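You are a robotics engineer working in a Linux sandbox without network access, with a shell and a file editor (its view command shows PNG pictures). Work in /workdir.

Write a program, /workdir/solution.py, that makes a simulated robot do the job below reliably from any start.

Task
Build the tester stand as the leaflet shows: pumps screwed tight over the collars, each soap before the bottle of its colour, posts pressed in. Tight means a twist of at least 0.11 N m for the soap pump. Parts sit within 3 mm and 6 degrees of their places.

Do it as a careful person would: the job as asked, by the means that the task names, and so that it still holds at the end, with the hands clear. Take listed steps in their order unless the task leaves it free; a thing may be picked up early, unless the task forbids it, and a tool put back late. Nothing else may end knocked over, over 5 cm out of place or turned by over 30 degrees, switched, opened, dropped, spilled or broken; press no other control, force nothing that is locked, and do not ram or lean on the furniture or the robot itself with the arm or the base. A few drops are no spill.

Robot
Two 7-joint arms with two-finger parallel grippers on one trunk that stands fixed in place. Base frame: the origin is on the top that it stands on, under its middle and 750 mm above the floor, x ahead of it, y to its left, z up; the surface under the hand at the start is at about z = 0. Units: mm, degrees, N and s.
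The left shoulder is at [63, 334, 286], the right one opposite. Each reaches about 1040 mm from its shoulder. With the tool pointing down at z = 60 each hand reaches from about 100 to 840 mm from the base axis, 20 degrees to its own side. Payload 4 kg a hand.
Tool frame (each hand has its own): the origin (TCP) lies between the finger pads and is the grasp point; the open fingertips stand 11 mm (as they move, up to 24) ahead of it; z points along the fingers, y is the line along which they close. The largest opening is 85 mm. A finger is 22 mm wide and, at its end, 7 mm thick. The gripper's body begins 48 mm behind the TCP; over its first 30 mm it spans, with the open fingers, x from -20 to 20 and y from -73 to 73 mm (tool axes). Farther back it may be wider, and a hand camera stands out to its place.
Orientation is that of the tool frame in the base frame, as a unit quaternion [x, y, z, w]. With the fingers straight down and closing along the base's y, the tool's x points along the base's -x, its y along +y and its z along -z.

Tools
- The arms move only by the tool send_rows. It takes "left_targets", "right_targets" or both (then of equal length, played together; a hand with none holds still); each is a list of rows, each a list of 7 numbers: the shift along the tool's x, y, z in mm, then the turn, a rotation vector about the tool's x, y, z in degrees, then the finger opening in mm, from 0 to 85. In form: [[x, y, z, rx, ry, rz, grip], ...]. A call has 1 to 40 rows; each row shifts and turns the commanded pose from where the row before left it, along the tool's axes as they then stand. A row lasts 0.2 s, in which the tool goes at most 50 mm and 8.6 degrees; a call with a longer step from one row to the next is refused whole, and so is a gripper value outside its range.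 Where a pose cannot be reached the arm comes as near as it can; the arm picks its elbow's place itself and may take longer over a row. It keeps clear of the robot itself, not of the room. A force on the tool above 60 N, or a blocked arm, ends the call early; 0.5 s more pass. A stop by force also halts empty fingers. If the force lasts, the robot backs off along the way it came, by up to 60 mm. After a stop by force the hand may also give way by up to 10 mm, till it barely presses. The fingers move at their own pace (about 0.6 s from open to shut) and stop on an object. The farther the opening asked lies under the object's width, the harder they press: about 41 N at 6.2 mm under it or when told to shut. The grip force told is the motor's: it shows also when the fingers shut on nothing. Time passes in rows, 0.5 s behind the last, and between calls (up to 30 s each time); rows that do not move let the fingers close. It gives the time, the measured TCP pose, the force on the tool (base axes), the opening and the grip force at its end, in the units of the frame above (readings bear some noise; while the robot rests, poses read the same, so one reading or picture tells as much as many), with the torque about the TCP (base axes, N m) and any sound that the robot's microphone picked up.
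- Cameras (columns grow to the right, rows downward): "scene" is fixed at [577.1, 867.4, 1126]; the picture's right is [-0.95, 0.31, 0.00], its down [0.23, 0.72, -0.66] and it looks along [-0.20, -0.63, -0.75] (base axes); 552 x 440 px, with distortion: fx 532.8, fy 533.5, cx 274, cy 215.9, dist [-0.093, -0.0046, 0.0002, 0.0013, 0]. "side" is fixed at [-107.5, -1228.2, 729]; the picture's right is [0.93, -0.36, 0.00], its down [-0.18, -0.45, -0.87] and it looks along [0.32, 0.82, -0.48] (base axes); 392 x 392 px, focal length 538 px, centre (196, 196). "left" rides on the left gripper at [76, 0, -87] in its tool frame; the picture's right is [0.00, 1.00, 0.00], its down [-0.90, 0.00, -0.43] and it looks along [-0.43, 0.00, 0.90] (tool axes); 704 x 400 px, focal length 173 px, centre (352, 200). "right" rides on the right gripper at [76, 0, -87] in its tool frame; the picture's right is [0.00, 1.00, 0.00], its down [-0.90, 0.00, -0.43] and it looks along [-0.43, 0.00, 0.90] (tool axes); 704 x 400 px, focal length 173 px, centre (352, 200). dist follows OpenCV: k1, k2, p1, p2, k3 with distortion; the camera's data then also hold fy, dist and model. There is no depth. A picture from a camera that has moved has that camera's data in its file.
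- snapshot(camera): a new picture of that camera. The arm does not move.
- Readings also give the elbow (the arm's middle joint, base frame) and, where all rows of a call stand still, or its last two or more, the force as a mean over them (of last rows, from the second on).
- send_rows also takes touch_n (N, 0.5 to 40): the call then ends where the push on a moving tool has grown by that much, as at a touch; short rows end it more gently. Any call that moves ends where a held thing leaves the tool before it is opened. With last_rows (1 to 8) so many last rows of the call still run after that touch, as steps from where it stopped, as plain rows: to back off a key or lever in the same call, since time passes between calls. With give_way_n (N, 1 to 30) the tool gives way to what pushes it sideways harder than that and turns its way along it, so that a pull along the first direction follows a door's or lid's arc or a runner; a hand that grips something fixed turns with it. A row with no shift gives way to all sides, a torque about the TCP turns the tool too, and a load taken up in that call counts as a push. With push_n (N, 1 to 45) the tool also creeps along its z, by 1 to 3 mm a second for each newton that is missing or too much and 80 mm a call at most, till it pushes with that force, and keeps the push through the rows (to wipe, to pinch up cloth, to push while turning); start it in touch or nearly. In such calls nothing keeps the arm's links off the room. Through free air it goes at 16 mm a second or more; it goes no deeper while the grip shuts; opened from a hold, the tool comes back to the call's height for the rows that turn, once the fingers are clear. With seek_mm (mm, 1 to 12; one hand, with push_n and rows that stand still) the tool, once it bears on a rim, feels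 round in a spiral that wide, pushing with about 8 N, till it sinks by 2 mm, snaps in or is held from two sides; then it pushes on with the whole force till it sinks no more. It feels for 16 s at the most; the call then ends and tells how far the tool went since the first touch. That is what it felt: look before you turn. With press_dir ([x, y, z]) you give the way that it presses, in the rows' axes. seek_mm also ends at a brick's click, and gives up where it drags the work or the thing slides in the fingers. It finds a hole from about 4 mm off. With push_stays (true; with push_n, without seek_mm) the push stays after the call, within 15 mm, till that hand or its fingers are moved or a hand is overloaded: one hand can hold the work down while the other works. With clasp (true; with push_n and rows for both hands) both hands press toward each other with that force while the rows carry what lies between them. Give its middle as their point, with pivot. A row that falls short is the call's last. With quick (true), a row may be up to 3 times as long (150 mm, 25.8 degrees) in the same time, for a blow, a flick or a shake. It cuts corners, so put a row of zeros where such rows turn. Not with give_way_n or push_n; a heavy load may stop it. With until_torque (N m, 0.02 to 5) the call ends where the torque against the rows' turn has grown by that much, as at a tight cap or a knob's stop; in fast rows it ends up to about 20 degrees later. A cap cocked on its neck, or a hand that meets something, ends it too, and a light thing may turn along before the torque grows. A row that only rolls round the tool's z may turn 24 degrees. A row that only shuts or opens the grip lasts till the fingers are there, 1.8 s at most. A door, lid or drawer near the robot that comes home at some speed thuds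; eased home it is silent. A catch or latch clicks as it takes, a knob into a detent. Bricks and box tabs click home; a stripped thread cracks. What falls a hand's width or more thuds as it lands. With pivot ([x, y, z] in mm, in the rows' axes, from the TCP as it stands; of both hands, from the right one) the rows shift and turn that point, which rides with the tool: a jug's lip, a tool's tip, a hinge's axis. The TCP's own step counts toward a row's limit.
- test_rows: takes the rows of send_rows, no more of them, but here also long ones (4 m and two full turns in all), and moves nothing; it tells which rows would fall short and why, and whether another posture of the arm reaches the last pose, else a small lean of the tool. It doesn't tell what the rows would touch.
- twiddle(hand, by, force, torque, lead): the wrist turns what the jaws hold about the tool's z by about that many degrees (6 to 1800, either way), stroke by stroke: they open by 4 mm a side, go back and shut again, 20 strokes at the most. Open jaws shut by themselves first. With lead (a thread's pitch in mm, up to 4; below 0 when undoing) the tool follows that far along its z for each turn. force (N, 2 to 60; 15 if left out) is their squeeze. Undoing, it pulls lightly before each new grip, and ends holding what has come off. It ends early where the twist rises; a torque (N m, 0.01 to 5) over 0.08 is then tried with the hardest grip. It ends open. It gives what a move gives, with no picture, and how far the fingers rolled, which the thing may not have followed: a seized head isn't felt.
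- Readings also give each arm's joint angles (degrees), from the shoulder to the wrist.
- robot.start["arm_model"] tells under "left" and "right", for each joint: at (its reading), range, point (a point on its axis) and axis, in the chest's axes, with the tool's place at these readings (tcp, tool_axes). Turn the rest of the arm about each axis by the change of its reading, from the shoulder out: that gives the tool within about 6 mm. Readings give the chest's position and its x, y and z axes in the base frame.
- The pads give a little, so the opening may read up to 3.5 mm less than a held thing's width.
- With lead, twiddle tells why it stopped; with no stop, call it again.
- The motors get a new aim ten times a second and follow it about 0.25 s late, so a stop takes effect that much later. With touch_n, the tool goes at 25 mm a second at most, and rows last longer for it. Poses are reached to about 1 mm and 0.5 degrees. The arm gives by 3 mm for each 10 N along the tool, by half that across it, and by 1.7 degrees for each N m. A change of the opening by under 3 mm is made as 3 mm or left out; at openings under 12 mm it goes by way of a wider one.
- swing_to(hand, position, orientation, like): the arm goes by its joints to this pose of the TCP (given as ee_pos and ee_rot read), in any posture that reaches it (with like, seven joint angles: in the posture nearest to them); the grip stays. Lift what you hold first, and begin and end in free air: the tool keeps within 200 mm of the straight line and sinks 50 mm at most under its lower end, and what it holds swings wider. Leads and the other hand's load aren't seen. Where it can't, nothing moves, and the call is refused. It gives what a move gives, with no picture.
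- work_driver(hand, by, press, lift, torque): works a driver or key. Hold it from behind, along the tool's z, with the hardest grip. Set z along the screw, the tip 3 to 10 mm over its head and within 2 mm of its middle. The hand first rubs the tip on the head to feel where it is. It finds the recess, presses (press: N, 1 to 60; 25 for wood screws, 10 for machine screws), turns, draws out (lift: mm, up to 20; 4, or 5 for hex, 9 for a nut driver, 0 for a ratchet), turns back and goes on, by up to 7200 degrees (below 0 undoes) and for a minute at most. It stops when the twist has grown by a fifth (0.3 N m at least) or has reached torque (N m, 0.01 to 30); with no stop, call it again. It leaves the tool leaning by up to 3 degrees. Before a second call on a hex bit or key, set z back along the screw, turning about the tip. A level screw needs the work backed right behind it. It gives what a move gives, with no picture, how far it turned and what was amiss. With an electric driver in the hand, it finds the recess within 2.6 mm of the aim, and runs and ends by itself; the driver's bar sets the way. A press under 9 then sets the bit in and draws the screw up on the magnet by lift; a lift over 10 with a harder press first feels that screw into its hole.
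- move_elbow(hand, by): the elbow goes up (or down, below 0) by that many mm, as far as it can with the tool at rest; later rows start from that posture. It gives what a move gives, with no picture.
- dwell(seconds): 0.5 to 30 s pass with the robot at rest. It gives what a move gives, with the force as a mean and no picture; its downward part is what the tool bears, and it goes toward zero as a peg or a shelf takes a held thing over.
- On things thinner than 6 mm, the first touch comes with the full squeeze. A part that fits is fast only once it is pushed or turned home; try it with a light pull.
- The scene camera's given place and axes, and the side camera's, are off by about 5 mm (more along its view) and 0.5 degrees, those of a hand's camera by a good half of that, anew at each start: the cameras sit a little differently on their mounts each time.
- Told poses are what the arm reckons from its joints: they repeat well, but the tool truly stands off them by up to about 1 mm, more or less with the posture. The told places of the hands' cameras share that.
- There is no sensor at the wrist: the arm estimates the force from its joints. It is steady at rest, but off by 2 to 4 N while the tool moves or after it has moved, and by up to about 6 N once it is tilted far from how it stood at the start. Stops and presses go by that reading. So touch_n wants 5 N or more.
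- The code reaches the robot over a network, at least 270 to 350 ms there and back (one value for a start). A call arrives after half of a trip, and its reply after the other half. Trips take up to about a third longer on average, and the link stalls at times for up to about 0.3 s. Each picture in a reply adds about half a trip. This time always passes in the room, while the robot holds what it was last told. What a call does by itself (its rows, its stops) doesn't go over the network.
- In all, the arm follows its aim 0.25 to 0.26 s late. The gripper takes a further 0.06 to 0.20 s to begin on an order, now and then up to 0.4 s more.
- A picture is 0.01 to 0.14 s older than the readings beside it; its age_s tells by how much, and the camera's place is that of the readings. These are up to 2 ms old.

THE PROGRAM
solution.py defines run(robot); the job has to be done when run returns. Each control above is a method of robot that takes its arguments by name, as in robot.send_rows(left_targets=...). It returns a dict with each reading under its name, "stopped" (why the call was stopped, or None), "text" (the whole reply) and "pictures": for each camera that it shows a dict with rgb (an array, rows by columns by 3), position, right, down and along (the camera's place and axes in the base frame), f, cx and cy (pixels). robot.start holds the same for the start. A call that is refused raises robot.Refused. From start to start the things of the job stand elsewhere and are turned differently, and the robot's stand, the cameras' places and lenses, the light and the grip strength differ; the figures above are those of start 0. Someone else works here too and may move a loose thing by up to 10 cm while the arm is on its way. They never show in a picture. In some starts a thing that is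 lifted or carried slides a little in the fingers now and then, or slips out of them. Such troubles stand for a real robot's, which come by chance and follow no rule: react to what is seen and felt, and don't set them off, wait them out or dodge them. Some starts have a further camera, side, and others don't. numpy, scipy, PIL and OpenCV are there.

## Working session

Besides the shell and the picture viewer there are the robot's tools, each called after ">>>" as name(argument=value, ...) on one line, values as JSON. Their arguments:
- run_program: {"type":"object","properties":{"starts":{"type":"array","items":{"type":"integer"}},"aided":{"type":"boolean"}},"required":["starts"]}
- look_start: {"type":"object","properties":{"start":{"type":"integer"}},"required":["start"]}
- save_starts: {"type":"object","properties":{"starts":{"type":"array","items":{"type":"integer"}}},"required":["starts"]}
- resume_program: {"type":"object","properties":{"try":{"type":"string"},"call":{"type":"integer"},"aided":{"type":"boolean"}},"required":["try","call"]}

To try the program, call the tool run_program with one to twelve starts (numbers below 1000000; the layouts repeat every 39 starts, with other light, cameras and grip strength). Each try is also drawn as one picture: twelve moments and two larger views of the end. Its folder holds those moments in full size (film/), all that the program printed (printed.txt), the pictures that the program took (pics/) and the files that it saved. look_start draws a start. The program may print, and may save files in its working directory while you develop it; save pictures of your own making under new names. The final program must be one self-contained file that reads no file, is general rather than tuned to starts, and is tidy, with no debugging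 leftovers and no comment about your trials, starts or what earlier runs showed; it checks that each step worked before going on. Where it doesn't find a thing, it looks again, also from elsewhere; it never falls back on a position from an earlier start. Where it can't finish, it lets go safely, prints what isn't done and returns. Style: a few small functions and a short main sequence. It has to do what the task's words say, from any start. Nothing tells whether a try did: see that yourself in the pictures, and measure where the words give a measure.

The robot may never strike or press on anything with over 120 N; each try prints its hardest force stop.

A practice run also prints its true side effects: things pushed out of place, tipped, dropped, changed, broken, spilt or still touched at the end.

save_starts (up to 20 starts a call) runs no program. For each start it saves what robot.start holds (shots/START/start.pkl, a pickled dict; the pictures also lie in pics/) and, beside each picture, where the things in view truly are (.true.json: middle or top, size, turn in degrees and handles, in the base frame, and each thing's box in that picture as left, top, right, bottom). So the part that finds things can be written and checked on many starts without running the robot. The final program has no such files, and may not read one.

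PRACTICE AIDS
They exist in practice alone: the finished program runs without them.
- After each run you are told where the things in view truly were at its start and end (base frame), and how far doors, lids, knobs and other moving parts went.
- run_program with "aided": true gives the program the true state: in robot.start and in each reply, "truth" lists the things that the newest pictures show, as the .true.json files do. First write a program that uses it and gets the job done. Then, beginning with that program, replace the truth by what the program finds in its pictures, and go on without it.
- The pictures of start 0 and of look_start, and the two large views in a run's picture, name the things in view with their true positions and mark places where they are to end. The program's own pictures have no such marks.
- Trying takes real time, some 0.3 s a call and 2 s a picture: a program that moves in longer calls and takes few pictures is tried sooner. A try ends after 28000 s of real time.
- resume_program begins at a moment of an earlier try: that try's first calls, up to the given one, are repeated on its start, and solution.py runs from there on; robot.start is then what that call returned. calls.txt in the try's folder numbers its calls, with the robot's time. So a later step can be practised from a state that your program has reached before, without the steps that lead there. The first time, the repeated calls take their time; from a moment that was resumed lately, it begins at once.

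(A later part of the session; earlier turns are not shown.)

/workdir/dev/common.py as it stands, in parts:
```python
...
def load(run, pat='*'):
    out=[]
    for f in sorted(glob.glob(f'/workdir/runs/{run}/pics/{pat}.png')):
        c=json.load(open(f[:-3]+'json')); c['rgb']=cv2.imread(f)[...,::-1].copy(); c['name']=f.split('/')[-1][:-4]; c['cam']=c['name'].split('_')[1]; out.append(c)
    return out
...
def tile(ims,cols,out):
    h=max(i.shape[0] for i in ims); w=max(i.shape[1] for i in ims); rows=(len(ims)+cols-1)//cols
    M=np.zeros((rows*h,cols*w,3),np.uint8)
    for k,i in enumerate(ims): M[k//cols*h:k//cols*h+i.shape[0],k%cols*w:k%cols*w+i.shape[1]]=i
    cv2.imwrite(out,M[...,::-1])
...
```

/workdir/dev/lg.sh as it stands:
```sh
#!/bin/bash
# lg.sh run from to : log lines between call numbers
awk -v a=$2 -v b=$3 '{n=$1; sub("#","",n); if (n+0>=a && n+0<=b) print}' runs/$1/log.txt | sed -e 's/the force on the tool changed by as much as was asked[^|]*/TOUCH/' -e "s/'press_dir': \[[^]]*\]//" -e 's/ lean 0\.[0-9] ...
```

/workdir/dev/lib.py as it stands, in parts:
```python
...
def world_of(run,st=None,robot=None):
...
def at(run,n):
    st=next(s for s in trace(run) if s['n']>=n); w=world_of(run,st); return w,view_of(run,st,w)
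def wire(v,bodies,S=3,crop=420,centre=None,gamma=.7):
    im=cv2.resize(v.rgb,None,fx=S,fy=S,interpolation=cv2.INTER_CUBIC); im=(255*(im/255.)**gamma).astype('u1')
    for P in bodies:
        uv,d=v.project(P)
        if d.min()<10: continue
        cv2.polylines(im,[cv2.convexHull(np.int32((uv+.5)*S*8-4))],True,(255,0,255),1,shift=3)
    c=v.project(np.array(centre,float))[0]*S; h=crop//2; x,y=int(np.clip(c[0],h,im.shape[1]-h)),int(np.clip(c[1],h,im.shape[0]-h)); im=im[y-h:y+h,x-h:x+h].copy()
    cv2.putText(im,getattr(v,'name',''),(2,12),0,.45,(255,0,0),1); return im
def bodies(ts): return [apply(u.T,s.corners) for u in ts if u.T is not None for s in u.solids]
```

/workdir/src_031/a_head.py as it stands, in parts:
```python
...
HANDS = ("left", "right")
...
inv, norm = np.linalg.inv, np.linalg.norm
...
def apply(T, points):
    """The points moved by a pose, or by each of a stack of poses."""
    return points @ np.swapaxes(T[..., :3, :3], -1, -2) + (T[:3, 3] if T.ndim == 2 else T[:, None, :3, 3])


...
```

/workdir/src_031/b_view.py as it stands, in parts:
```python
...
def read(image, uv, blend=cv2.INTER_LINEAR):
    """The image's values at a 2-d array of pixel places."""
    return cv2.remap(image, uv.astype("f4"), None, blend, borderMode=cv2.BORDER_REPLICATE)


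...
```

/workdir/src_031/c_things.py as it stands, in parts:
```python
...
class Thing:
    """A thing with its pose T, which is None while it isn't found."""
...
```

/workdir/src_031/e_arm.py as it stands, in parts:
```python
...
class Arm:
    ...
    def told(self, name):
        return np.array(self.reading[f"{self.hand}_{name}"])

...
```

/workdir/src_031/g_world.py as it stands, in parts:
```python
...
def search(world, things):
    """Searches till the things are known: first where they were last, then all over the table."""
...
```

```bash
cd /workdir; dev/lg.sh 032_start38 605 623 170; dev/lg.sh 032_start37 1000 1012 170 | grep -E "track|short|sought"; echo; dev/lg.sh 032_start37 893 904 170;  dev/lg.sh 032_start33 450 461 170
```

```text
 605 t1868 l [530.4 -207.8 119.8 yaw -86.8 lean 9.7] w13.7 F[ 0.3 -0.4 0.2] q3 -21 q7 35 
 606 t1871 l T8 [531.0 -207.8 70.3 yaw -86.9 lean 10.1] w13.7 F[ 1. -0.6 1.1] q3 -21 q7 35 
 607 t1872 l [531.1 -207.6 70.8 yaw -86.8 lean 10.2] w2.9 F[ 0.5 -0.8 1.4] q3 -21 q7 35 
 608 t1876 l T9 [531.3 -208.3 116.5 yaw -86.7 lean 10.2] w2.9 F[ 0.7 0.2 -1. ] q3 -21 q7 35 
 609 t1881 l [493.2 130.3 245.9 yaw -94.3 lean 10.1] w2.9 F[ 0.9 -0.5 0.3] q3 -31 q7 67 
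 610 l look
#610 t1881 track 0.90 [-0.4 0.4] ERR [ 1.3 -0.7 0. ] tilt 0 0.07
 611 t1883 l T8 [493.5 131.2 223.3 yaw -94.2 lean 10.3] w2.9 F[-2.5 0.8 0.2] q3 -31 q7 67 
 612 l look
#612 t1883 track 0.91 [ 0. -0.2] ERR [ 1.1 -0.7 -0. ] tilt 0 -0.04
 613 t1886 l T6 [492.9 130.6 211.0 yaw -94.2 lean 10.2] w3.2 F[-0.8 0.4 1.7] q3 -31 q7 66 stopped in row 8 (left hand): TOUCH
 614 t1888 l {'push_n': 10} [493.0 130.5 211.0 yaw -94.2 lean 10.1] w3.2 F[-2.3 1.5 8.8] q3 -31 q7 66 
#614 t1888 short 9.20 9.20 [-0.1 -0.4]
 615 t1905 l {'push_n': 10, 'seek_mm': 3} [490.8 128.2 210.8 yaw -95.1 lean 10.2] w3.2 F[ 0.4 -2.1 6.7] q3 -31 q7 67 the left tool went since the first touch: [-2.2, -2.2
#615 t1905 sought 9.00 [-2.3 -2.7] 
 616 t1907 l [490.8 128.4 210.8 yaw -94.8 lean 10.1] w10.1 F[0.1 0.6 0.3] q3 -31 q7 67 
 617 t1909 l [490.4 130.7 266.9 yaw -94.1 lean 10.2] w10.1 F[-0.2 -0.2 -0.8] q3 -32 q7 67 
 618 t1911 l [420.0 135.8 266.5 yaw -94.1 lean 10.2] w10.1 F[ 0.4 -0.5 -0.8] q3 -34 q7 67 
 619 l look
 620 t1914 l [561.2 125.0 265.9 yaw -94.1 lean 10.1] w10.1 F[0.8 0.4 0.1] q3 -30 q7 68 
 621 l look
 622 t1917 l [489.7 131.7 268.2 yaw -94.1 lean 10.1] w10.1 F[ 1.3 -1.4 1. ] q3 -32 q7 67 
 623 l look
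#623 t1917 track 0.86 [-0.2 0.2] ERR [ 1.3 -0.5 -0. ] tilt 0 0.04
#623 t1917 sits sign 0.73 ERR [1.1 0.3 1.1] tilt 0 0.46 2.85 0.32 [-2.4 1. 1.1]
#1000 t3271 track 0.92 [ 0.1 -3. ] ERR [ 0.1 2.3 -0. ] tilt 0 0.09
#1002 t3274 track 0.96 [0.3 0.2] ERR [ 0.3 2. -0. ] tilt 0 0.00
#1004 t3280 short 0.20 0.10 [0.7 0.2]
#1012 t3293 track 0.92 [-0.4 -0.3] ERR [-0.1 2.5 -0. ] tilt 0 0.06

 893 t3008 r T8 [200.3 50.7 36.6 yaw 110.4] w49.2 F[-0.5 1.6 0.7] q3 -14 q7 25 
 894 t3010 r [200.4 50.7 37.0 yaw 110.5] w38.8 F[-0.7 1.7 1. ] q3 -14 q7 25 
 895 t3014 r T9 [200.9 51.4 81.4 yaw 110.5] w38.8 F[-0.3 1.7 -0.4] q3 -17 q7 27 
 896 t3018 r [355.6 88.5 97.0 yaw 12.7] w38.8 F[-0.1 0.7 0.7] q3 10 q7 -35 
 897 r look
#897 t3018 hold pink soap 0.45 ERR [2.6 0.5 2.4] tilt 0 [ 0. -0. 2.4] 0.00
#897 t3018 track 0.75 [-4.1 1.2] ERR [ 0.9 4. -0. ] tilt 0 -0.19
#897 t3018 host 0.29 [ 0. -0.] 
 898 t3021 r T8 [357.5 93.1 72.5 yaw 13.4] w38.8 F[-0.8 1.1 -0.1] q3 9 q7 -34 
 899 r look
#899 t3021 hold pink soap 0.41 ERR [2.5 1.2 2.1] tilt 0 [ 0. -0. -0.8] 0.01
#899 t3021 track 0.53 [0.4 0.2] ERR [ 1.1 3.6 -0. ] tilt 0 -0.07
#899 t3021 host 0.66 [ 0. -0.] 
 900 t3024 r T6 [357.9 93.2 54.0 yaw 12.9] w38.8 F[-0.8 0.2 1.9] q3 9 q7 -35 stopped in row 10 (right hand): TOUCH
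 901 t3026 r {'push_n': 10} [358.2 93.7 53.9 yaw 12.9] w38.8 F[-2.3 -2. 10.6] q3 9 q7 -35 
#901 t3026 short 2.40 2.30 [0.3 0.8]
 902 t3028 r [358.2 93.6 53.9 yaw 12.9] w46.4 F[-0.4 0.6 1.1] q3 9 q7 -35 
 903 t3030 r [357.1 92.8 109.6 yaw 12.9] w46.4 F[0.2 1.3 0.5] q3 10 q7 -36 
 904 r look
#904 t3030 track 0.78 [ 0.5 -0.5] ERR [ 0.6 3.1 -0. ] tilt 0 0.32
#904 t3030 host 0.66 [-0. -0.2] 
#904 t3030 sits pink soap 0.70 ERR [0. 0.2 0.8] tilt 0 0.22 1.87 0.57 [-1.1 -1.1 0.8]
#904 t3030 STEP teal soap at [38, -62] [603.4 -218.3 -0.0 yaw 149.5] [0.4] inf None
 450 t1538 l T8 [213.6 -314.4 36.7 yaw 16.7 lean 4.8] w48.8 F[-0.7 -0.8 -0.8] q3 7 q7 -85 
 451 t1540 l [213.6 -314.3 36.7 yaw 16.7 lean 4.8] w38.4 F[-1.3 0.1 -0.6] q3 7 q7 -85 
 452 t1544 l T9 [213.4 -314.4 80.7 yaw 16.7 lean 4.8] w38.4 F[ 0.2 -0.9 -2.1] q3 8 q7 -86 
 453 t1549 l [182.1 27.9 95.4 yaw -90.2 lean 4.4] w38.4 F[-0.6 -0.6 -1.3] q3 -17 q7 6 
 454 l look
#454 t1549 hold pink soap 0.89 ERR [ 0.1 -0.7 2. ] tilt 1 [-0. 0.1 1.3] -0.00
#454 t1549 track 0.87 [0.4 1.1] ERR [ 1. 0.5 -0. ] tilt 0 -0.44
#454 t1549 host 0.37 [-0.1 0. ] 
 455 t1552 l T8 [182.4 28.9 74.5 yaw -90.7 lean 4.9] w38.4 F[ 0.1 -0.7 -0.7] q3 -16 q7 5 
 456 l look
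#456 t1552 hold pink soap 0.96 ERR [ 0.2 -1.5 1.5] tilt 0 [-0. 0.1 1.7] -0.01
#456 t1552 track 0.73 [ 0. -0.2] ERR [0.8 0.4 0. ] tilt 0 -0.04
#456 t1552 host 0.50 [-0.1 0. ] 
 457 t1555 l T6 [181.8 29.7 53.5 yaw -90.2 lean 5.0] w38.4 F[-1. -0.6 0.1] q3 -14 q7 3 stopped in row 10 (left hand): TOUCH
 458 t1557 l {'push_n': 10} [181.9 29.4 53.4 yaw -90.2 lean 4.8] w38.4 F[-1.5 1.3 10.3] q3 -14 q7 3 
#458 t1557 short -0.20 -0.30 [-0.1 0.8]
 459 t1559 l [181.8 29.4 53.4 yaw -90.2 lean 5.0] w45.2 F[-0.9 -0.8 -0.9] q3 -14 q7 3 
 460 t1561 l [181.5 29.5 110.5 yaw -90.2 lean 4.9] w45.2 F[ 0.6 0.9 -1.4] q3 -18 q7 7 
 461 l look
#461 t1561 track 0.80 [0.1 0.3] ERR [1.1 0.5 0. ] tilt 0 0.09
#461 t1561 host 0.57 [-0.2 0. ] 
#461 t1561 sits pink soap 0.77 ERR [-0.1 0.5 1.4] tilt 0 0.44 2.63 0.33 [-1.7 1.5 1.4]
#461 t1561 STEP teal soap at [38, -62] [212.7 -457.2 0.0 yaw 1.8] [3.2] inf None
```

```bash
cd /workdir; grep -E " track | find base" runs/032_start37/log.txt | awk '{printf "%s %s | ", $1, substr($0, index($0,"track")+6, 46)}' | sed -e 's/  */ /g' -e 's/tilt[^|]*//g' -e 's/ERR//g' | cut -c1-3800; echo; grep -E "STEP|TROUBLE" runs/032_start37/log.txt | sed -e 's/ c[0-9]* / /' -e 's/ lean 0\.[0-9]\]/]/g' -e 's/  */ /g' | cut -c1-150 | sed -n 7,16p
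```

```text
#28 89 c11 find base 0.56 [418.8 56.2 0.0 yaw -92 | #38 0.73 [1.5 3.1]  [1.5 2.8 0. ] | #40 0.72 [ 0.2 -0.2]  [1.2 2.7 0. ] | #45 0.72 [-0.3 0.3]  [1.6 3. 0. ] | #56 0.91 [ 1.5 -1.9]  [-0.4 1.6 0. ] | #58 0.94 [-0. 0.2]  [-0.2 1.6 -0. ] | #63 0.97 [0.1 0. ]  [-0.1 1.5 -0. ] | #74 0.97 [-0.2 -0.6]  [-0.7 1.7 -0. ] | #76 0.87 [0.3 1. ]  [ 0.2 1.4 -0. ] | #81 0.82 [-0.2 -0.1]  [ 0.2 1.6 -0. ] | #110 0.78 [-2. 0.2]  [ 0.4 3.6 -0. ] | #112 0.68 [-0.2 0.1]  [ 0.6 3.7 -0. ] | #118 0.77 [0.6 0. ]  [ 0.6 3.1 -0. ] | #130 0.82 [ 1.1 -0. ]  [ 0.5 2.1 -0. ] | #132 0.91 [ 0.2 -0.2]  [ 0.3 1.8 -0. ] | #137 0.88 [-0.4 0.4]  [ 0.8 2.2 -0. ] | #147 0.79 [-0.6 -0.8]  [-0. 2.8 -0. ] | #149 0.80 [ 0.6 -0. ]  [-0.1 2.2 -0. ] | #154 0.83 [-0.2 0. ]  [-0. 2.5 -0. ] | #190 0.67 [0.9 2.7]  [ 2.6 1.5 -0. ] | #192 0.72 [-0.2 -1. ]  [ 1.7 1.7 -0. ] | #197 0.62 [-3.3 -1.8]  [ 0.1 5.1 -0. ] | #207 0.66 [3.4 0.2]  [ 0.2 1.7 -0. ] | #217 0.66 [0.3 0.2]  [ 0.3 1.3 -0. ] | #227 0.62 [-4.4 -0.1]  [0.4 5.7 0. ] | #237 0.64 [-0.2 -0.1]  [0.2 5.9 0. ] | #265 0.69 [ 0.3 -0.1]  [0.1 5.6 0. ] | #301 0.75 [ 1.6 -0.5]  [-0.4 4. -0. ] | #303 0.74 [0.2 0.1]  [-0.2 3.8 -0. ] | #308 0.73 [-0. -0.6]  [-0.8 3.8 -0. ] | #310 0.74 [-0.3 -0. ]  [-0.9 4.1 -0. ] | #316 0.44 [2.1 3.3]  [ 2.3 1.9 -0. ] | #322 t1123 c198 find base 0.45 [417.7 57.1 0.0 yaw | #326 0.43 [1.7 4.1]  [ 3.7 2.3 -0. ] | #332 t1144 c201 find base 0.33 [417.2 57.2 0.0 yaw | #336 0.44 [1.8 3.1]  [ 2.2 2.3 -0. ] | #342 t1164 c204 find base 0.37 [416.9 57.2 0.0 yaw | #346 0.46 [1.8 3.5]  [2.4 2.3 0. ] | #353 t1195 c208 find base 0.47 [417.2 57.3 0.0 yaw | #357 0.74 [1.3 0.8]  [-0.1 3. -0. ] | #518 0.83 [-1. 4.1]  [ 4.1 3.9 -0. ] | #520 0.88 [0.2 0.2]  [ 4.2 3.6 -0. ] | #526 0.74 [-0.1 -3.9]  [ 0.3 3.9 -0. ] | #536 0.67 [ 0.6 -0.2]  [ 0.2 3.4 -0.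 ] | #546 0.67 [-0.1 0.2]  [ 0.4 3.5 -0. ] | #556 0.63 [-0. 0.3]  [ 0.7 3.5 -0. ] | #566 0.68 [-0.2 -0.3]  [ 0.4 3.8 -0. ] | #589 0.68 [ 0.1 -0.3]  [ 0.1 3.7 -0. ] | #782 0.70 [ 0.1 -1.2]  [-1.1 3.6 0. ] | #784 0.67 [3.2 3. ]  [1.8 0.3 0. ] | #790 0.46 [-1.6 -3. ]  [-1.1 2. 0. ] | #801 0.93 [-1.3 -2.1]  [-0.2 1.6 -0. ] | #803 1.00 [0.7 0.6]  [ 0.3 1. -0. ] | #809 0.99 [-0.1 -0.7]  [-0.4 1.1 0. ] | #830 0.71 [1.1 2.3]  [ 1.8 -0.1 -0. ] | #832 0.61 [ 0.1 -0.2]  [ 1.6 -0.2 -0. ] | #838 0.79 [-0.3 0.7]  [ 2.4 0. -0. ] | #880 0.93 [-0.2 -3.6]  [-1.2 0.4 -0. ] | #882 0.91 [0.8 1.8]  [ 0.5 -0.4 -0. ] | #887 0.98 [-0.3 -1. ]  [-0.4 -0.1 -0. ] | #897 0.75 [-4.1 1.2]  [ 0.9 4. -0. ] | #899 0.53 [0.4 0.2]  [ 1.1 3.6 -0. ] | #904 0.78 [ 0.5 -0.5]  [ 0.6 3.1 -0. ] | #914 0.92 [-0.1 -0.5]  [ 0.1 3.2 -0. ] | #916 0.84 [0.6 0.4]  [ 0.5 2.6 -0. ] | #921 0.91 [-0.6 -0.1]  [ 0.4 3.2 -0. ] | #931 0.75 [ 0.5 -0.9]  [-0.5 2.7 -0. ] | #933 0.80 [-0. 0.4]  [-0.1 2.7 -0. ] | #938 0.82 [-0.4 -0.1]  [-0.2 3.1 -0. ] | #953 0.72 [0.4 4.8]  [ 4.5 2.5 -0. ] | #955 0.60 [0.5 0.1]  [ 4.6 2. -0. ] | #974 0.87 [-1.7 -2. ]  [ 2.6 3.8 -0. ] | #976 0.67 [1.4 0.5]  [ 3.1 2.3 -0. ] | #1000 0.92 [ 0.1 -3. ]  [ 0.1 2.3 -0. ] | #1002 0.96 [0.3 0.2]  [ 0.3 2. -0. ] | #1012 0.92 [-0.4 -0.3]  [-0.1 2.5 -0. ] | 

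#137 t435 STEP collar at [38, 19] [180.7 303.6 0.0 yaw 160.5] [1.2] inf None
#154 t477 STEP pump at [-106, 19] [130.2 12.8 88.2 yaw -104.8 lean 7.9] [4.9 4.2 0.7] inf None
#164 t516 TROUBLE pump at [-106, 19] the pump is not where it was 
#176 t545 STEP pump at [-106, 19] [137.8 -156.0 15.6 yaw -0.1 lean 88.3] [3.8 2.8] inf None
#265 t920 TROUBLE pump at [-106, 19] the pump is not on its bottle 
#287 t988 STEP pump at [-106, 19] [442.4 159.4 92.3 yaw -8.3 lean 1.3] [ 1.5 inf 10.1] inf None
#322 t1123 TROUBLE pump at [-106, 19] the base is not where it was 
#332 t1144 TROUBLE pump at [-106, 19] the base is not where it was 
#342 t1164 TROUBLE pump at [-106, 19] the base is not where it was 
#353 t1195 TROUBLE pump at [-106, 19] the base is not where it was 
```

View /workdir/runs/032_start37/film.png

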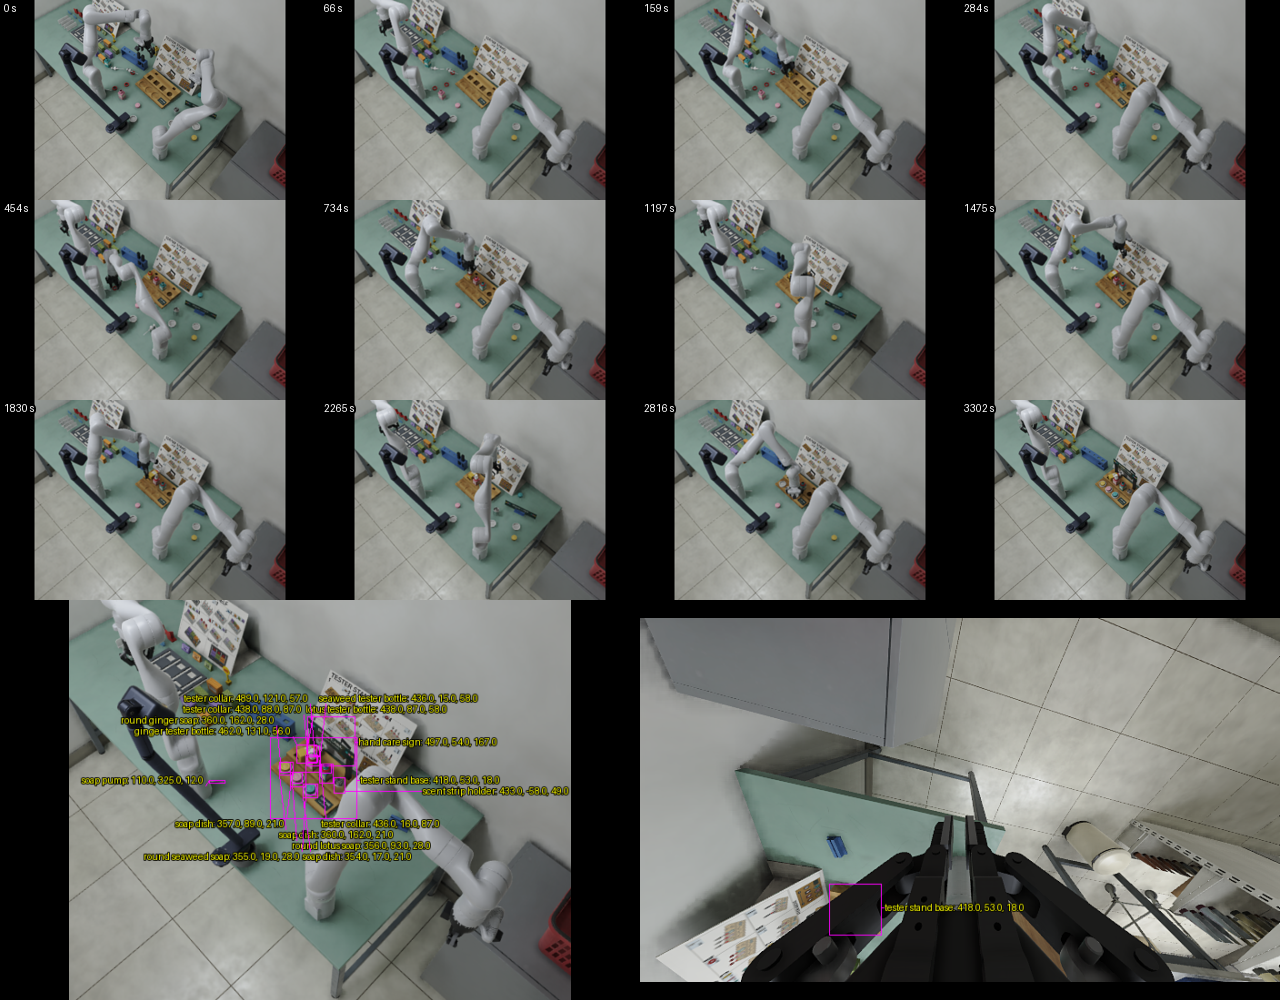

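```bash
cd /workdir; cat > dev/trk.py <<'EOF'
import re,sys,numpy as np,pickle
from scipy.spatial.transform import Rotation as R
for run in sys.argv[1:]:
    rows={'l':[], 'r':[]}; hand=None
    for l in open(f'/workdir/runs/{run}/log.txt'):
        m=re.match(r'\s+\d+ ([lr]) look',l)
        if m: hand=m.group(1)
        m=re.search(r' track ([\d.]+) .*ERR \[([^\]]*)\]',l)
        if m and float(m.group(1))>0.5: rows[hand].append([float(m.group(1))]+[float(x) for x in m.group(2).split()][:2])
    w=pickle.load(open(f'/workdir/runs/{run}/world.pkl','rb'))
    s=run[4:].ljust(8)
    for i,h in enumerate('lr'):
        a=np.array(rows[h]).reshape(-1,3); L=w['arms'][i]['lens']
        s+=f" {h} n{len(a):2d} m{a[:,0].mean():.2f} mean {a[:,1].mean():4.1f} {a[:,2].mean():4.1f} sd {a[:,1].std():.1f} {a[:,2].std():.1f}" if len(a) else f' {h} -'
        s+=" t"+str(L[:3,3].round(1)).replace(' ',',').replace(',,',',')
    print(s)
EOF
python3 dev/trk.py $(cd runs; ls -d 031_* 032_*) 2>&1 | sed 's/,,/,/g'
```

```text
start11  l n33 m0.88 mean  0.4  0.1 sd 0.7 0.6 t[,2.4,-1.8,-1.7] r n34 m0.90 mean -0.8  0.0 sd 0.2 0.5 t[,2.,-0.1,1.1]
start19  l n27 m0.84 mean -0.0  0.5 sd 0.9 0.6 t[-1.8,-2.1,-2.8] r n45 m0.90 mean -0.7  1.3 sd 0.5 0.4 t[,2.1,-1.6,-1.2]
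start2   l n 4 m0.70 mean  0.7  0.8 sd 0.1 0.2 t[,2.,-2.,1.3] r n64 m0.89 mean  0.4  0.2 sd 0.6 0.6 t[0.3,0.7,0.4]
start21  l n39 m0.85 mean  0.1  1.1 sd 0.5 0.5 t[,2.4,-0.4,-2.7] r n27 m0.91 mean -0.1  0.3 sd 0.4 0.6 t[-1.4,-0.8,-0.4]
start24  l n21 m0.84 mean  0.6 -0.4 sd 0.7 0.4 t[-1.5,1.8,-3.5] r n44 m0.85 mean  0.7 -0.7 sd 0.7 0.7 t[-2.9,0.3,11.4]
start25  l n51 m0.90 mean  1.3  0.0 sd 0.5 0.3 t[,2.3,-0.9,2.4] r n15 m0.89 mean  0.4  0.2 sd 0.5 0.6 t[-1.2,-1.3,-2.5]
start26  l n46 m0.86 mean  0.7 -0.3 sd 0.4 0.3 t[-0.5,1.6,-1.4] r n21 m0.88 mean  0.8 -0.1 sd 0.4 0.4 t[-1.2,-0.4,-5.2]
start27  l n55 m0.89 mean  0.7 -0.9 sd 0.2 0.4 t[-0.3,0.5,-7.1] r n12 m0.92 mean  0.3 -0.2 sd 0.3 0.7 t[-0.8,-2.2,-3.6]
start30  l n14 m0.92 mean  0.4 -0.1 sd 0.3 0.4 t[-0.9,3.6,5.1] r n52 m0.87 mean  0.3  0.3 sd 0.5 0.8 t[-0.2,-0.8,-0.1]
start31  l n37 m0.86 mean  0.1 -0.0 sd 0.5 0.3 t[,0.9,1.2,-4.1] r n29 m0.91 mean  1.3  0.6 sd 0.3 0.3 t[,1.3,1.3,-1.5]
start32  l n32 m0.88 mean -0.1  0.7 sd 0.5 0.4 t[,0.1,-1.7,3.7] r n37 m0.89 mean -0.0  0.1 sd 0.3 0.8 t[-0.1,-2.,-4.7]
start9   l n39 m0.83 mean  0.2 -1.2 sd 0.5 0.8 t[-0.2,-4.1,-4.7] r n30 m0.86 mean  0.3 -0.5 sd 0.3 0.3 t[-0.,2.3,-0.9]
start0   l n31 m0.91 mean -0.0 -0.7 sd 0.3 0.4 t[-2.9,1.2,-1.6] r n36 m0.85 mean -0.3 -0.5 sd 0.7 0.4 t[-1.8,-2.7,4.6]
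start1   l n26 m0.87 mean  0.5 -0.6 sd 0.3 0.3 t[,0.3,-1.6,-1.2] r n40 m0.85 mean  0.7 -0.4 sd 0.6 0.9 t[,4.,-0.9,-2.6]
start10  l n39 m0.85 mean  0.1 -0.7 sd 0.6 0.4 t[,0.1,-2.5,2.4] r n26 m0.86 mean  0.6 -0.6 sd 0.4 0.7 t[,1.7,-0.2,-0.5]
start12  l n27 m0.92 mean  0.8 -0.3 sd 0.2 0.5 t[-2.8,-1.9,1.,] r n43 m0.83 mean  0.5  0.6 sd 0.4 0.6 t[,3.,-3.,0.9]
start33  l n25 m0.84 mean  0.8  0.3 sd 0.6 0.8 t[,2.4,2.7,-4.,] r n41 m0.90 mean  0.1  0.4 sd 0.5 0.5 t[,1.,-0.6,-8.7]
start34  l n38 m0.88 mean -0.3 -0.5 sd 0.6 0.8 t[-0.3,0.1,-0.3] r n25 m0.88 mean  1.0 -0.2 sd 0.4 0.7 t[,2.1,-1.4,5.,]
start35  l n41 m0.88 mean  0.2 -0.5 sd 1.0 0.5 t[-0.6,-2.1,-6.8] r n26 m0.83 mean  1.1  0.1 sd 0.7 0.7 t[-2.6,-2.5,-4.2]
start36  l n29 m0.89 mean -0.5  0.2 sd 0.4 0.6 t[-0.2,-2.9,-1.5] r n39 m0.88 mean -0.2  0.9 sd 0.5 0.4 t[,1.1,-1.3,3.3]
start37  l n38 m0.72 mean  1.1  2.9 sd 1.5 1.5 t[,3.1,-1.9,3.2] r n28 m0.87 mean  0.1  2.1 sd 0.5 1.0 t[-0.1,-1.,-1.8]
start38  l n33 m0.91 mean  0.8 -0.4 sd 0.4 0.5 t[-1.6,1.4,0.5] r n35 m0.85 mean -0.1  0.3 sd 0.7 0.9 t[,3.4,-4.1,2.3]
start4   l n42 m0.88 mean  0.9 -0.7 sd 0.6 0.7 t[-0.3,-1.7,-0.7] r n22 m0.91 mean  0.2  0.7 sd 0.7 0.4 t[,0.6,1.5,-0.2]
start5   l n29 m0.89 mean -0.4 -0.0 sd 0.4 0.4 t[-0.2,0.7,-1.3] r n37 m0.89 mean  0.5 -1.1 sd 0.4 0.9 t[,1.2,-2.7,1.1]
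```

```bash
cd /workdir; cat dev/w.py; cat dev/v.py | head -50; ls dev
```

```text
# w.py "run:n,run:n,..." kinds S crop cols [centre kind]
exec(open('/workdir/dev/lib.py').read())
a=sys.argv; kinds=a[2].split(','); S=float(a[3]); crop=int(a[4]); cols=int(a[5]); ims=[]
for item in a[1].split(','):
    if ':' in item: run,n=item.split(':'); run=run.replace('s','_start')
    else: n=item
    w,v=at(run,int(n)); arm=v.arm
    ts=[t for t in w.things if t.T is not None and (t.kind in kinds or 'held' in kinds and t is arm.held)]
    c=apply(v.tool,np.array([0,0,float(a[6]) if len(a)>6 else 60.]))
    v.name=f"{run.split('start')[1]}:{v.name}"
    ims.append(wire(v,bodies(ts),S=S,crop=crop,centre=c))
tile(ims,cols,'/workdir/view/a.png')
# v.py run n,n,n [kind] [S] [crop] [cols]: pictures with the believed poses (as they were before that picture was used)
exec(open('/workdir/dev/lib.py').read())
a=sys.argv; run=a[1]; kinds=a[3].split(',') if len(a)>3 else ['held']; S=float(a[4]) if len(a)>4 else 3; crop=int(a[5]) if len(a)>5 else 380; cols=int(a[6]) if len(a)>6 else 4
ims=[]
for n in map(int,a[2].split(',')):
    w,v=at(run,n); arm=v.arm
    ts=[t for t in w.things if t.kind in kinds or 'held' in kinds and t is arm.held]
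    c=arm.held.centre if arm.held and arm.held.kind not in('post','sign') else apply(v.tool,np.array([0,0,70.]))
    ims.append(wire(v,bodies(ts),S=S,crop=crop,centre=c))
tile(ims,cols,'/workdir/view/a.png')
D0.pkl
Ds.pkl
_res.py
base.py
cal0.pkl
cap.py
chk.py
common.py
dbg.py
dims.py
dims2.py
dims3.py
dims4.py
ed.py
end.py
errs.py
fake.py
feas.py
lay.py
leaf.py
lg.sh
lib.py
mont.py
noroute.pkl
only_survey.py
ortho0.py
res.py
seats.sh
sh.py
short.py
spot.py
survey0.py
t1.py
t10.py
t11.py
t12.py
t13.py
t14.py
t15.py
t16.py
t17.py
t2.py
t3.py
t30.py
t31.py
t32.py
t33.py
t34.py
t35.py
t36.py
t37.py
t4.py
t5.py
t6.py
t7.py
t8.py
t9.py
tab.py
tab2.py
trk.py
u1.py
u2.py
u3.py
u4.py
u5.py
u6.py
u7.py
u8.py
v.py
w.py
w0.pkl
w1.pkl
w10.pkl
w11.pkl
w14.pkl
w18.pkl
w2.pkl
w20.pkl
w22.pkl
w3.pkl
w37.pkl
w6.pkl
x1.py
x2.py
x3.py
xh.py
```

```bash
cd /workdir; dev/lg.sh 032_start37 154 266 150 | grep -v " look" | grep -vE "^ [0-9]+ t[0-9]+ [lr] \[" | cut -c1-175
```

```text
#154 t477 track 0.83 [-0.2 0. ] ERR [-0. 2.5 -0. ] tilt 0 0.04
#154 t477 host 0.64 [ 0.1 -0.1] 
#154 t477 sits collar 0.96 ERR [ 0.1 1.5 -0.3] tilt 0 0.56 0.70 0.06 [-0.7 0.1 -0.3]
#154 t477 STEP pump at [-106, 19] [130.2 12.8 88.2 yaw -104.8 lean 7.9] [4.9 4.2 0.7] inf None
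#156 t489 find pump 0.38 [142.8 -127.4 50.2 yaw 24.8 lean 63.8] moved 145.75 21
#156 t489 plan pump [142.1 -127.4 50.3 yaw 26.5 lean 62.2] 2.32 left [158.9 -119.0 69.8 yaw -153.5 lean 32.2] [448.0 164.7 124.2 yaw 28.1 lean 30.0] 2
 160 t510 l move_ {'by': 48.788681709775915} [125.1 -55.8 118.7 yaw -153.7 lean 32.2] w84.7 F[ 1.6 -0.2 -1.7] q3 -18 q7 125 
#164 t516 find pump 0.17 [265.5 -242.6 27.3 yaw 142.4 lean 62.1] moved 170.44 23
#164 t516 TROUBLE pump at [-106, 19] the pump is not where it was 
#176 t545 find dish 0.49 [102.2 -8.9 0.0 yaw 179.1] moved 3.32 2
#176 t545 find pump 0.43 [137.5 -156.1 14.3 yaw -0.2 lean 90.0] moved 4.43 2
#176 t545 find pump 0.28 [136.4 -155.6 25.1 yaw 0.4 lean 78.6] moved None 23
#176 t545 find dish 0.50 [102.2 -8.9 0.0 yaw 179.2] moved 0.05 2
#176 t545 find pump 0.14 [136.0 -154.7 41.8 yaw 0.7 lean 70.9] moved 27.58 24
#176 t545 find pump 0.44 [137.8 -156.0 15.6 yaw -0.1 lean 88.3] moved 9.65 2
#176 t545 STEP pump at [-106, 19] [137.8 -156.0 15.6 yaw -0.1 lean 88.3] [3.8 2.8] inf None
#178 t565 find pump 0.54 [139.0 -159.2 13.1 yaw 0.1 lean 89.0] moved 4.22 2
#178 t565 plan pump [139.1 -159.2 11.9 yaw 0.2 lean 88.8] 2.80 left [159.6 -159.1 26.2 yaw -179.8 lean 33.8] [430.3 151.2 119.3 yaw -136.9 lean 55.0] 
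#184 t577 find pump 0.58 [137.9 -159.2 14.9 yaw 0.1 lean 88.6] moved 3.28 2
#184 t577 plan pump [138.0 -159.2 15.0 yaw 0.1 lean 88.5] 2.70 left [160.7 -159.1 27.7 yaw -179.9 lean 43.5] [431.7 152.5 121.5 yaw -136.9 lean 45.0] 
 186 t584 l T8 [160.5 -159.4 26.1 yaw -179.7 lean 43.5] w38.8 F[0.3 1.5 0.9] q3 -22 q7 131 
 188 t589 l T9 [160.4 -159.6 72.3 yaw -179.7 lean 43.4] w28.9 F[ 1.3 1.7 -1.8] q3 -22 q7 129 
#190 t596 hold pump 0.36 [-0.4 -0.4 -2.5] 0.08
#190 t596 track 0.67 [0.9 2.7] ERR [ 2.6 1.5 -0. ] tilt 0 -0.53
#190 t596 host 0.79 [-0.1 -0.1] 
 191 t598 l T8 [437.0 153.5 209.6 yaw -137.0 lean 45.0] w28.9 F[-2.1 -1.2 -1.5] q3 11 q7 51 
#192 t598 hold pump 0.37 [ 0.2 -0.2 0.3] -0.04
#192 t598 track 0.72 [-0.2 -1. ] ERR [ 1.7 1.7 -0. ] tilt 0 -0.45
#192 t598 host 0.74 [-0.1 -0.1] 
 193 t606 l T6 [435.4 153.1 128.1 yaw -136.9 lean 45.0] w28.9 F[-1.5 0. -0.8] q3 12 q7 39 stopped in row 31 (left hand): TOUCH
#193 t606 short 4.16 4.16 [-0.6 0.6]
#197 t616 track 0.62 [-3.3 -1.8] ERR [ 0.1 5.1 -0. ] tilt 0 0.85
#197 t616 host 0.10 [-0. -0.] 
#197 t616 pump 0.48 0.99 0.05 [2.8 -1.5 91.1 yaw -11.3 lean 3.3] nozzle 78.00 78.66
 199 t623 l T8 [440.3 163.4 131.6 yaw -13.3] w44.1 F[-1.1 0.8 0.4] q3 21 q7 3 
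 202 t636 l T6 [441.9 162.5 129.9 yaw -164.4] w28.9 F[-0.3 -1.3 1.4] q3 -17 q7 130 stopped in row 11 (left hand): TOUCH
 203 t653 l {'push_n': 8, 'seek_mm': 3} [443.7 158.1 127.2 yaw -165.8] w28.9 F[3.6 1.5 7.3] q3 -18 q7 129 the left tool went since the first touch: [1
#203 t653 seat -151.16 -1.80 -4.50 [ 3. -4.9]
#207 t663 track 0.66 [3.4 0.2] ERR [ 0.2 1.7 -0. ] tilt 0 0.10
#207 t663 host 0.50 [ 0. -0.] 
#207 t663 pump 0.99 0.99 0.00 [0.2 -0.5 86.8 yaw -178.0] nozzle -87.00 -88.00
 209 t670 l T8 [440.7 160.2 127.4 yaw -0.1] w44.5 F[0.2 2.4 0.9] q3 13 q7 -16 
 212 t677 l T6 [441.2 160.2 133.4 yaw 15.6] w28.9 F[-0.7 -0.5 0. ] q3 17 q7 -29 stopped in row 5 (left hand): TOUCH
 213 t695 l {'push_n': 8, 'seek_mm': 3} [440.3 160.6 133.0 yaw 14.9] w28.9 F[ 1.5 -1.4 6.4] q3 16 q7 -29 the left tool went since the first touch: [-1
#213 t695 seat 15.50 5.60 5.20 [-0.3 0.9]
#217 t702 track 0.66 [0.3 0.2] ERR [ 0.3 1.3 -0. ] tilt 0 -0.03
#217 t702 host 0.35 [0.1 0. ] 
#217 t702 pump 0.58 0.93 0.00 [0.3 2.4 91.1 yaw 176.1 lean 3.1] nozzle -99.00 -93.92
 219 t709 l T8 [440.7 160.2 131.2 yaw -6.1] w44.1 F[ 0. 0.6 -0.4] q3 10 q7 -12 
 222 t717 l T6 [440.8 159.7 128.7 yaw 15.4] w28.9 F[-1.4 0.9 -0.1] q3 17 q7 -28 stopped in row 10 (left hand): TOUCH
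 223 t734 l {'push_n': 8, 'seek_mm': 3} [440.6 159.1 126.4 yaw 16.3] w28.9 F[ 3.1 -0.6 5.2] q3 17 q7 -29 the left tool went since the first touch: [-0
#223 t734 seat 21.42 -2.90 -5.20 [-0.3 -0.2]
#227 t742 track 0.62 [-4.4 -0.1] ERR [0.4 5.7 0. ] tilt 0 -0.05
#227 t742 host 0.17 [-0. -0.] 
#227 t742 pump 0.85 0.98 0.00 [1.3 -4.3 86.7 yaw -142.0 lean 1.4] nozzle -42.00 -51.99
 229 t750 l T8 [440.9 164.2 127.0 yaw 36.1] w44.1 F[-0.7 0.6 0. ] q3 21 q7 -46 
 232 t757 l T6 [440.9 164.3 133.0 yaw 15.5] w28.9 F[-0.8 -0.8 0.4] q3 15 q7 -29 stopped in row 5 (left hand): TOUCH
 233 t775 l {'push_n': 8, 'seek_mm': 3} [440.9 164.0 132.2 yaw 16.0] w28.9 F[ 1.1 -4.2 6.8] q3 14 q7 -30 the left tool went since the first touch: [-0
#233 t775 seat -20.51 5.50 4.70 [-0.1 0.3]
#237 t782 track 0.64 [-0.2 -0.1] ERR [0.2 5.9 0. ] tilt 0 0.08
#237 t782 host 0.20 [ 0. -0.] 
#237 t782 pump 0.81 0.99 0.00 [-0.8 -0.8 92.8 yaw 172.9 lean 1.6] nozzle -96.00 -97.13
 239 t789 l T8 [440.8 163.3 131.4 yaw -9.3] w44.8 F[ 0.6 1.4 -0.7] q3 8 q7 -9 
 240 t798 l twidd {'by': 180.0, 'force': 15, 'torque': 0.18, 'lead': 3.0} [441.8 159.5 132.3 yaw 171.1] w43.5 F[ 0.8 0.1 -1.5] q3 -47 q7 134 fingers r
#240 t798 stroke -180.00 180.00 180.00 None [ 1.1 -4.4 0.8]
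 243 t811 l T8 [440.2 164.1 129.6 yaw -9.3] w43.5 F[ 0. -0.3 -1.5] q3 -6 q7 -18 
 244 t820 l twidd {'by': 180.0, 'force': 15, 'torque': 0.18, 'lead': 3.0} [445.5 159.1 130.0 yaw 170.7] w43.5 F[-1.5 0.5 -0.3] q3 -53 q7 130 fingers r
#244 t820 stroke -180.00 180.00 360.00 None [ 4.8 -4.8 -0. ]
 246 t825 l move_ {'by': 40.51613386415636} [445.3 159.1 180.0 yaw 170.7] w43.5 F[-1.3 1.3 -0.5] q3 -20 q7 155 
 248 t835 l T8 [440.4 164.2 128.0 yaw -9.5] w43.5 F[-0.6 -0.2 -1.3] q3 21 q7 -1 
 249 t845 l twidd {'by': 180.0, 'force': 15, 'torque': 0.18, 'lead': 3.0} [445.1 158.7 126.5 yaw 170.4] w43.5 F[-0.2 0.9 -2.3] q3 -42 q7 138 fingers r
#249 t845 stroke -180.00 180.00 540.00 None [ 4.4 -5.2 -2. ]
 252 t857 l T8 [440.6 163.4 127.2 yaw -9.3] w43.5 F[ 1.4 0.8 -0.4] q3 -2 q7 -15 
 253 t866 l twidd {'by': 180.0, 'force': 15, 'torque': 0.18, 'lead': 3.0} [444.4 159.0 126.3 yaw 170.8] w43.5 F[ 0.5 -1.7 -0.1] q3 -51 q7 131 fingers 
#253 t866 stroke -180.00 180.00 720.00 None [ 3.7 -4.9 -0.7]
 255 t871 l move_ {'by': 38.18945829081588} [443.5 158.3 176.2 yaw 170.8] w43.5 F[-0.8 0.4 -0.5] q3 -22 q7 155 
 257 t881 l T8 [440.9 162.4 124.6 yaw -9.2] w43.5 F[ 0.3 0.2 -1.3] q3 19 q7 -2 
 258 t891 l twidd {'by': 180.0, 'force': 15, 'torque': 0.18, 'lead': 3.0} [444.4 158.6 123.7 yaw 170.6] w43.5 F[-0.3 1.2 -2.6] q3 -43 q7 137 fingers r
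#258 t891 stroke -180.00 180.00 900.00 None [ 3.7 -5.3 -1.8]
 261 t903 l T8 [440.7 163.3 123.9 yaw -8.9] w43.5 F[ 0.4 1.1 -0.3] q3 -2 q7 -16 
 262 t915 l twidd {'by': 180.0, 'force': 15, 'torque': 0.18, 'lead': 3.0} [441.2 162.7 124.3 yaw -22.5] w43.5 F[ 0.4 -1.8 -1.4] q3 -6 q7 -5 fingers ro
#262 t915 stroke -180.00 11.00 911.00 the twist at the wrist rose to the torque asked for [ 0.5 -1.2 0.3]
#265 t920 track 0.69 [ 0.3 -0.1] ERR [0.1 5.6 0. ] tilt 0 -0.04
#265 t920 host 0.14 [-0. -0.] 
#265 t920 pump 0.24 0.99 0.00 [0.1 -0.5 84.2 yaw -22.2] nozzle 66.00 67.79
#265 t920 TROUBLE pump at [-106, 19] the pump is not on its bottle 
```

```bash
cd /workdir; cat dev/lib.py | head -60; dev/lg.sh 032_start37 1 29 150 | grep -E "look|find base|t[0-9]+ [lr] \[" | cut -c1-70 | paste - - | cut -c1-120
```

```text
import sys,pickle,time,os; sys.path.insert(0,'/workdir/dev')
from common import *
for f in sorted(glob.glob('/workdir/src/*.py')): exec(compile(open(f).read(),f,'exec'))
np.set_printoptions(precision=1,suppress=True,linewidth=170)
exec(open('/workdir/dev/dbg.py').read().split('def brief')[1].split('CLOCK')[0].join(['def brief','']))
def note(*a): print('  .',*map(brief,a))
class Stub:
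    def __init__(s,start): s.start=pickle.load(open(f'/workdir/shots/{start%39}/start.pkl','rb'))
def trace(run):
    out=[]
    with open(f'/workdir/runs/{run}/trace.pkl','rb') as f:
        while True:
            try: out.append(dict(pickle.load(f),k=len(out)))
            except EOFError: return out
def world_of(run,st=None,robot=None):
    st=st or pickle.load(open(f'/workdir/runs/{run}/world.pkl','rb'))
    w=World(robot or Stub(int(run.split('start')[1]))); w.table=st['table']
    kinds={x[0] for x in st['things']}; ths=[t for t in w.things if t.kind in kinds]
    for t,(k,T,c,p) in zip(ths,st['things']): t.T,t.placed=T,p
    for a,d in zip(w.arms,st['arms']):
        a.lens,a.rest,a.white=d['lens'],d['rest'],d['white']
        if robot is None: a.T,a.opening,a.hold=d['T'],d['opening'],d['hold']; a.held=ths[d['held']] if d['held'] is not None else None
    if robot is None: w.active=next((a for a in w.arms if a.hand==st['active']),None)
    return w
def view_of(run,st,w):
    i=HANDS.index(st['hand']); c=load(run,sorted((os.path.basename(f)[:-4] for f in glob.glob(f'/workdir/runs/{run}/pics/*.png') if '/000_' not in f),key=lambda n:int(n.split('_')[0]))[st['k']])[0]; a=w.arms[i]
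    v=View(c,table_colour(c['rgb'],a.white)); v.arm,v.tool,v.T,v.name=a,st['arms'][i]['T'],v.told@a.lens,str(st['n']); v.mask_hand(round(st['arms'][i]['width']))
    return v
def at(run,n):
    st=next(s for s in trace(run) if s['n']>=n); w=world_of(run,st); return w,view_of(run,st,w)
def wire(v,bodies,S=3,crop=420,centre=None,gamma=.7):
    im=cv2.resize(v.rgb,None,fx=S,fy=S,interpolation=cv2.INTER_CUBIC); im=(255*(im/255.)**gamma).astype('u1')
    for P in bodies:
        uv,d=v.project(P)
        if d.min()<10: continue
        cv2.polylines(im,[cv2.convexHull(np.int32((uv+.5)*S*8-4))],True,(255,0,255),1,shift=3)
    c=v.project(np.array(centre,float))[0]*S; h=crop//2; x,y=int(np.clip(c[0],h,im.shape[1]-h)),int(np.clip(c[1],h,im.shape[0]-h)); im=im[y-h:y+h,x-h:x+h].copy()
    cv2.putText(im,getattr(v,'name',''),(2,12),0,.45,(255,0,0),1); return im
def bodies(ts): return [apply(u.T,s.corners) for u in ts if u.T is not None for s in u.solids]
 1 t2 l [407.7 177.1 340.1 yaw 180.0] w85.1 F[-0.5 -1.2 -2.4] q3 -38 q	 3 t16 l [165.1 717.7 338.5 yaw 74.9] w85.1 F[-0.
 4 t18 r [435.7 -273.0 339.8 yaw 179.8] w85.1 F[ 0. -0.2 0. ] q3 -85 q	 6 t28 l [163.2 715.9 339.4 yaw 74.9] w85.1 F[-0.
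 7 t33 r [160.6 -715.6 339.6 yaw -75.4] w85.1 F[-1.1 0. -0.2] q3 39 q7	 8 t41 r [225.1 -471.0 336.4 yaw 48.5] w85.1 F[-0
 9 r look	 10 t45 r [499.7 -403.7 339.2 yaw -9.3] w85.1 F[-0.1 -0.9 1.3] q3 8 q7
 11 r look	 12 t49 r [501.8 -195.8 337.1 yaw 16.7] w85.1 F[-0.2 0.5 0. ] q3 -3 q7
 13 r look	 14 t54 r [296.8 -248.2 337.5 yaw 105.7] w85.1 F[-1. -0.5 0.9] q3 -10 
 15 r look	 16 t59 r [237.6 -1.4 338.7 yaw 61.7] w85.1 F[-1.4 0.3 0.6] q3 -10 q7 
 17 r look	 18 t66 r [163.5 -716.6 339.0 yaw -75.0] w85.1 F[-1.2 0.9 0.7] q3 51 q
 19 t69 l [221.3 491.0 338.2 yaw 45.0] w85.1 F[-1.7 1.4 -0.4] q3 21 q7	 20 l look
 21 t74 l [504.2 516.9 336.4 yaw 22.8] w85.1 F[-1.4 1.1 -1.5] q3 18 q7	 22 l look
 23 t80 l [257.6 379.3 337.8 yaw -76.5] w85.1 F[-0.6 2.5 -3.7] q3 6 q7	 24 l look
 25 t85 l [498.7 308.3 337.8 yaw -3.3] w85.1 F[-1.2 0.4 -1.9] q3 1 q7 	 26 l look
 27 t89 l [507.7 99.7 338.9 yaw -27.1] w85.1 F[ 0.6 -0.4 -2.8] q3 -8 q	 28 l look
#28 t89 find base 0.56 [418.8 56.2 0.0 yaw -92.3] moved None 3	 29 t124 l [668.1 331.2 279.9 yaw -6.3 lean 19.7] w85.1 F
```

```bash
cd /workdir; cat > dev/c1.py <<'EOF'
exec(open('/workdir/dev/lib.py').read())
run=sys.argv[1].replace('s','_start'); ims=[]
for n in map(int,sys.argv[2].split(',')):
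    w,v=at(run,n); 
    w0=world_of(run); v.T=v.told@w0.arms[HANDS.index(v.arm.hand)].lens
    print(n, Rotation.from_matrix((inv(v.told)@v.T)[:3,:3]).as_rotvec(degrees=True).round(2).tolist(), (inv(v.told)@v.T)[:3,3])
    P=Thing('pads',v.tool)
    for y in (-46,46): ims.append(wire(v,bodies([P]),S=5,crop=300,centre=apply(v.tool,np.array([0,y,-8.]))))
tile(ims,4,'/workdir/view/a.png')
EOF
python3 dev/c1.py 032s37 20,28,9,17
```

```text
20 [-0.61, -0.34, -0.37] [ 3.1 -1.9  3.2]
28 [-0.61, -0.34, -0.37] [ 3.1 -1.9  3.2]
9 [-0.17, 0.13, -0.45] [-0.1 -1.  -1.8]
17 [-0.17, 0.13, -0.45] [-0.1 -1.  -1.8]
```

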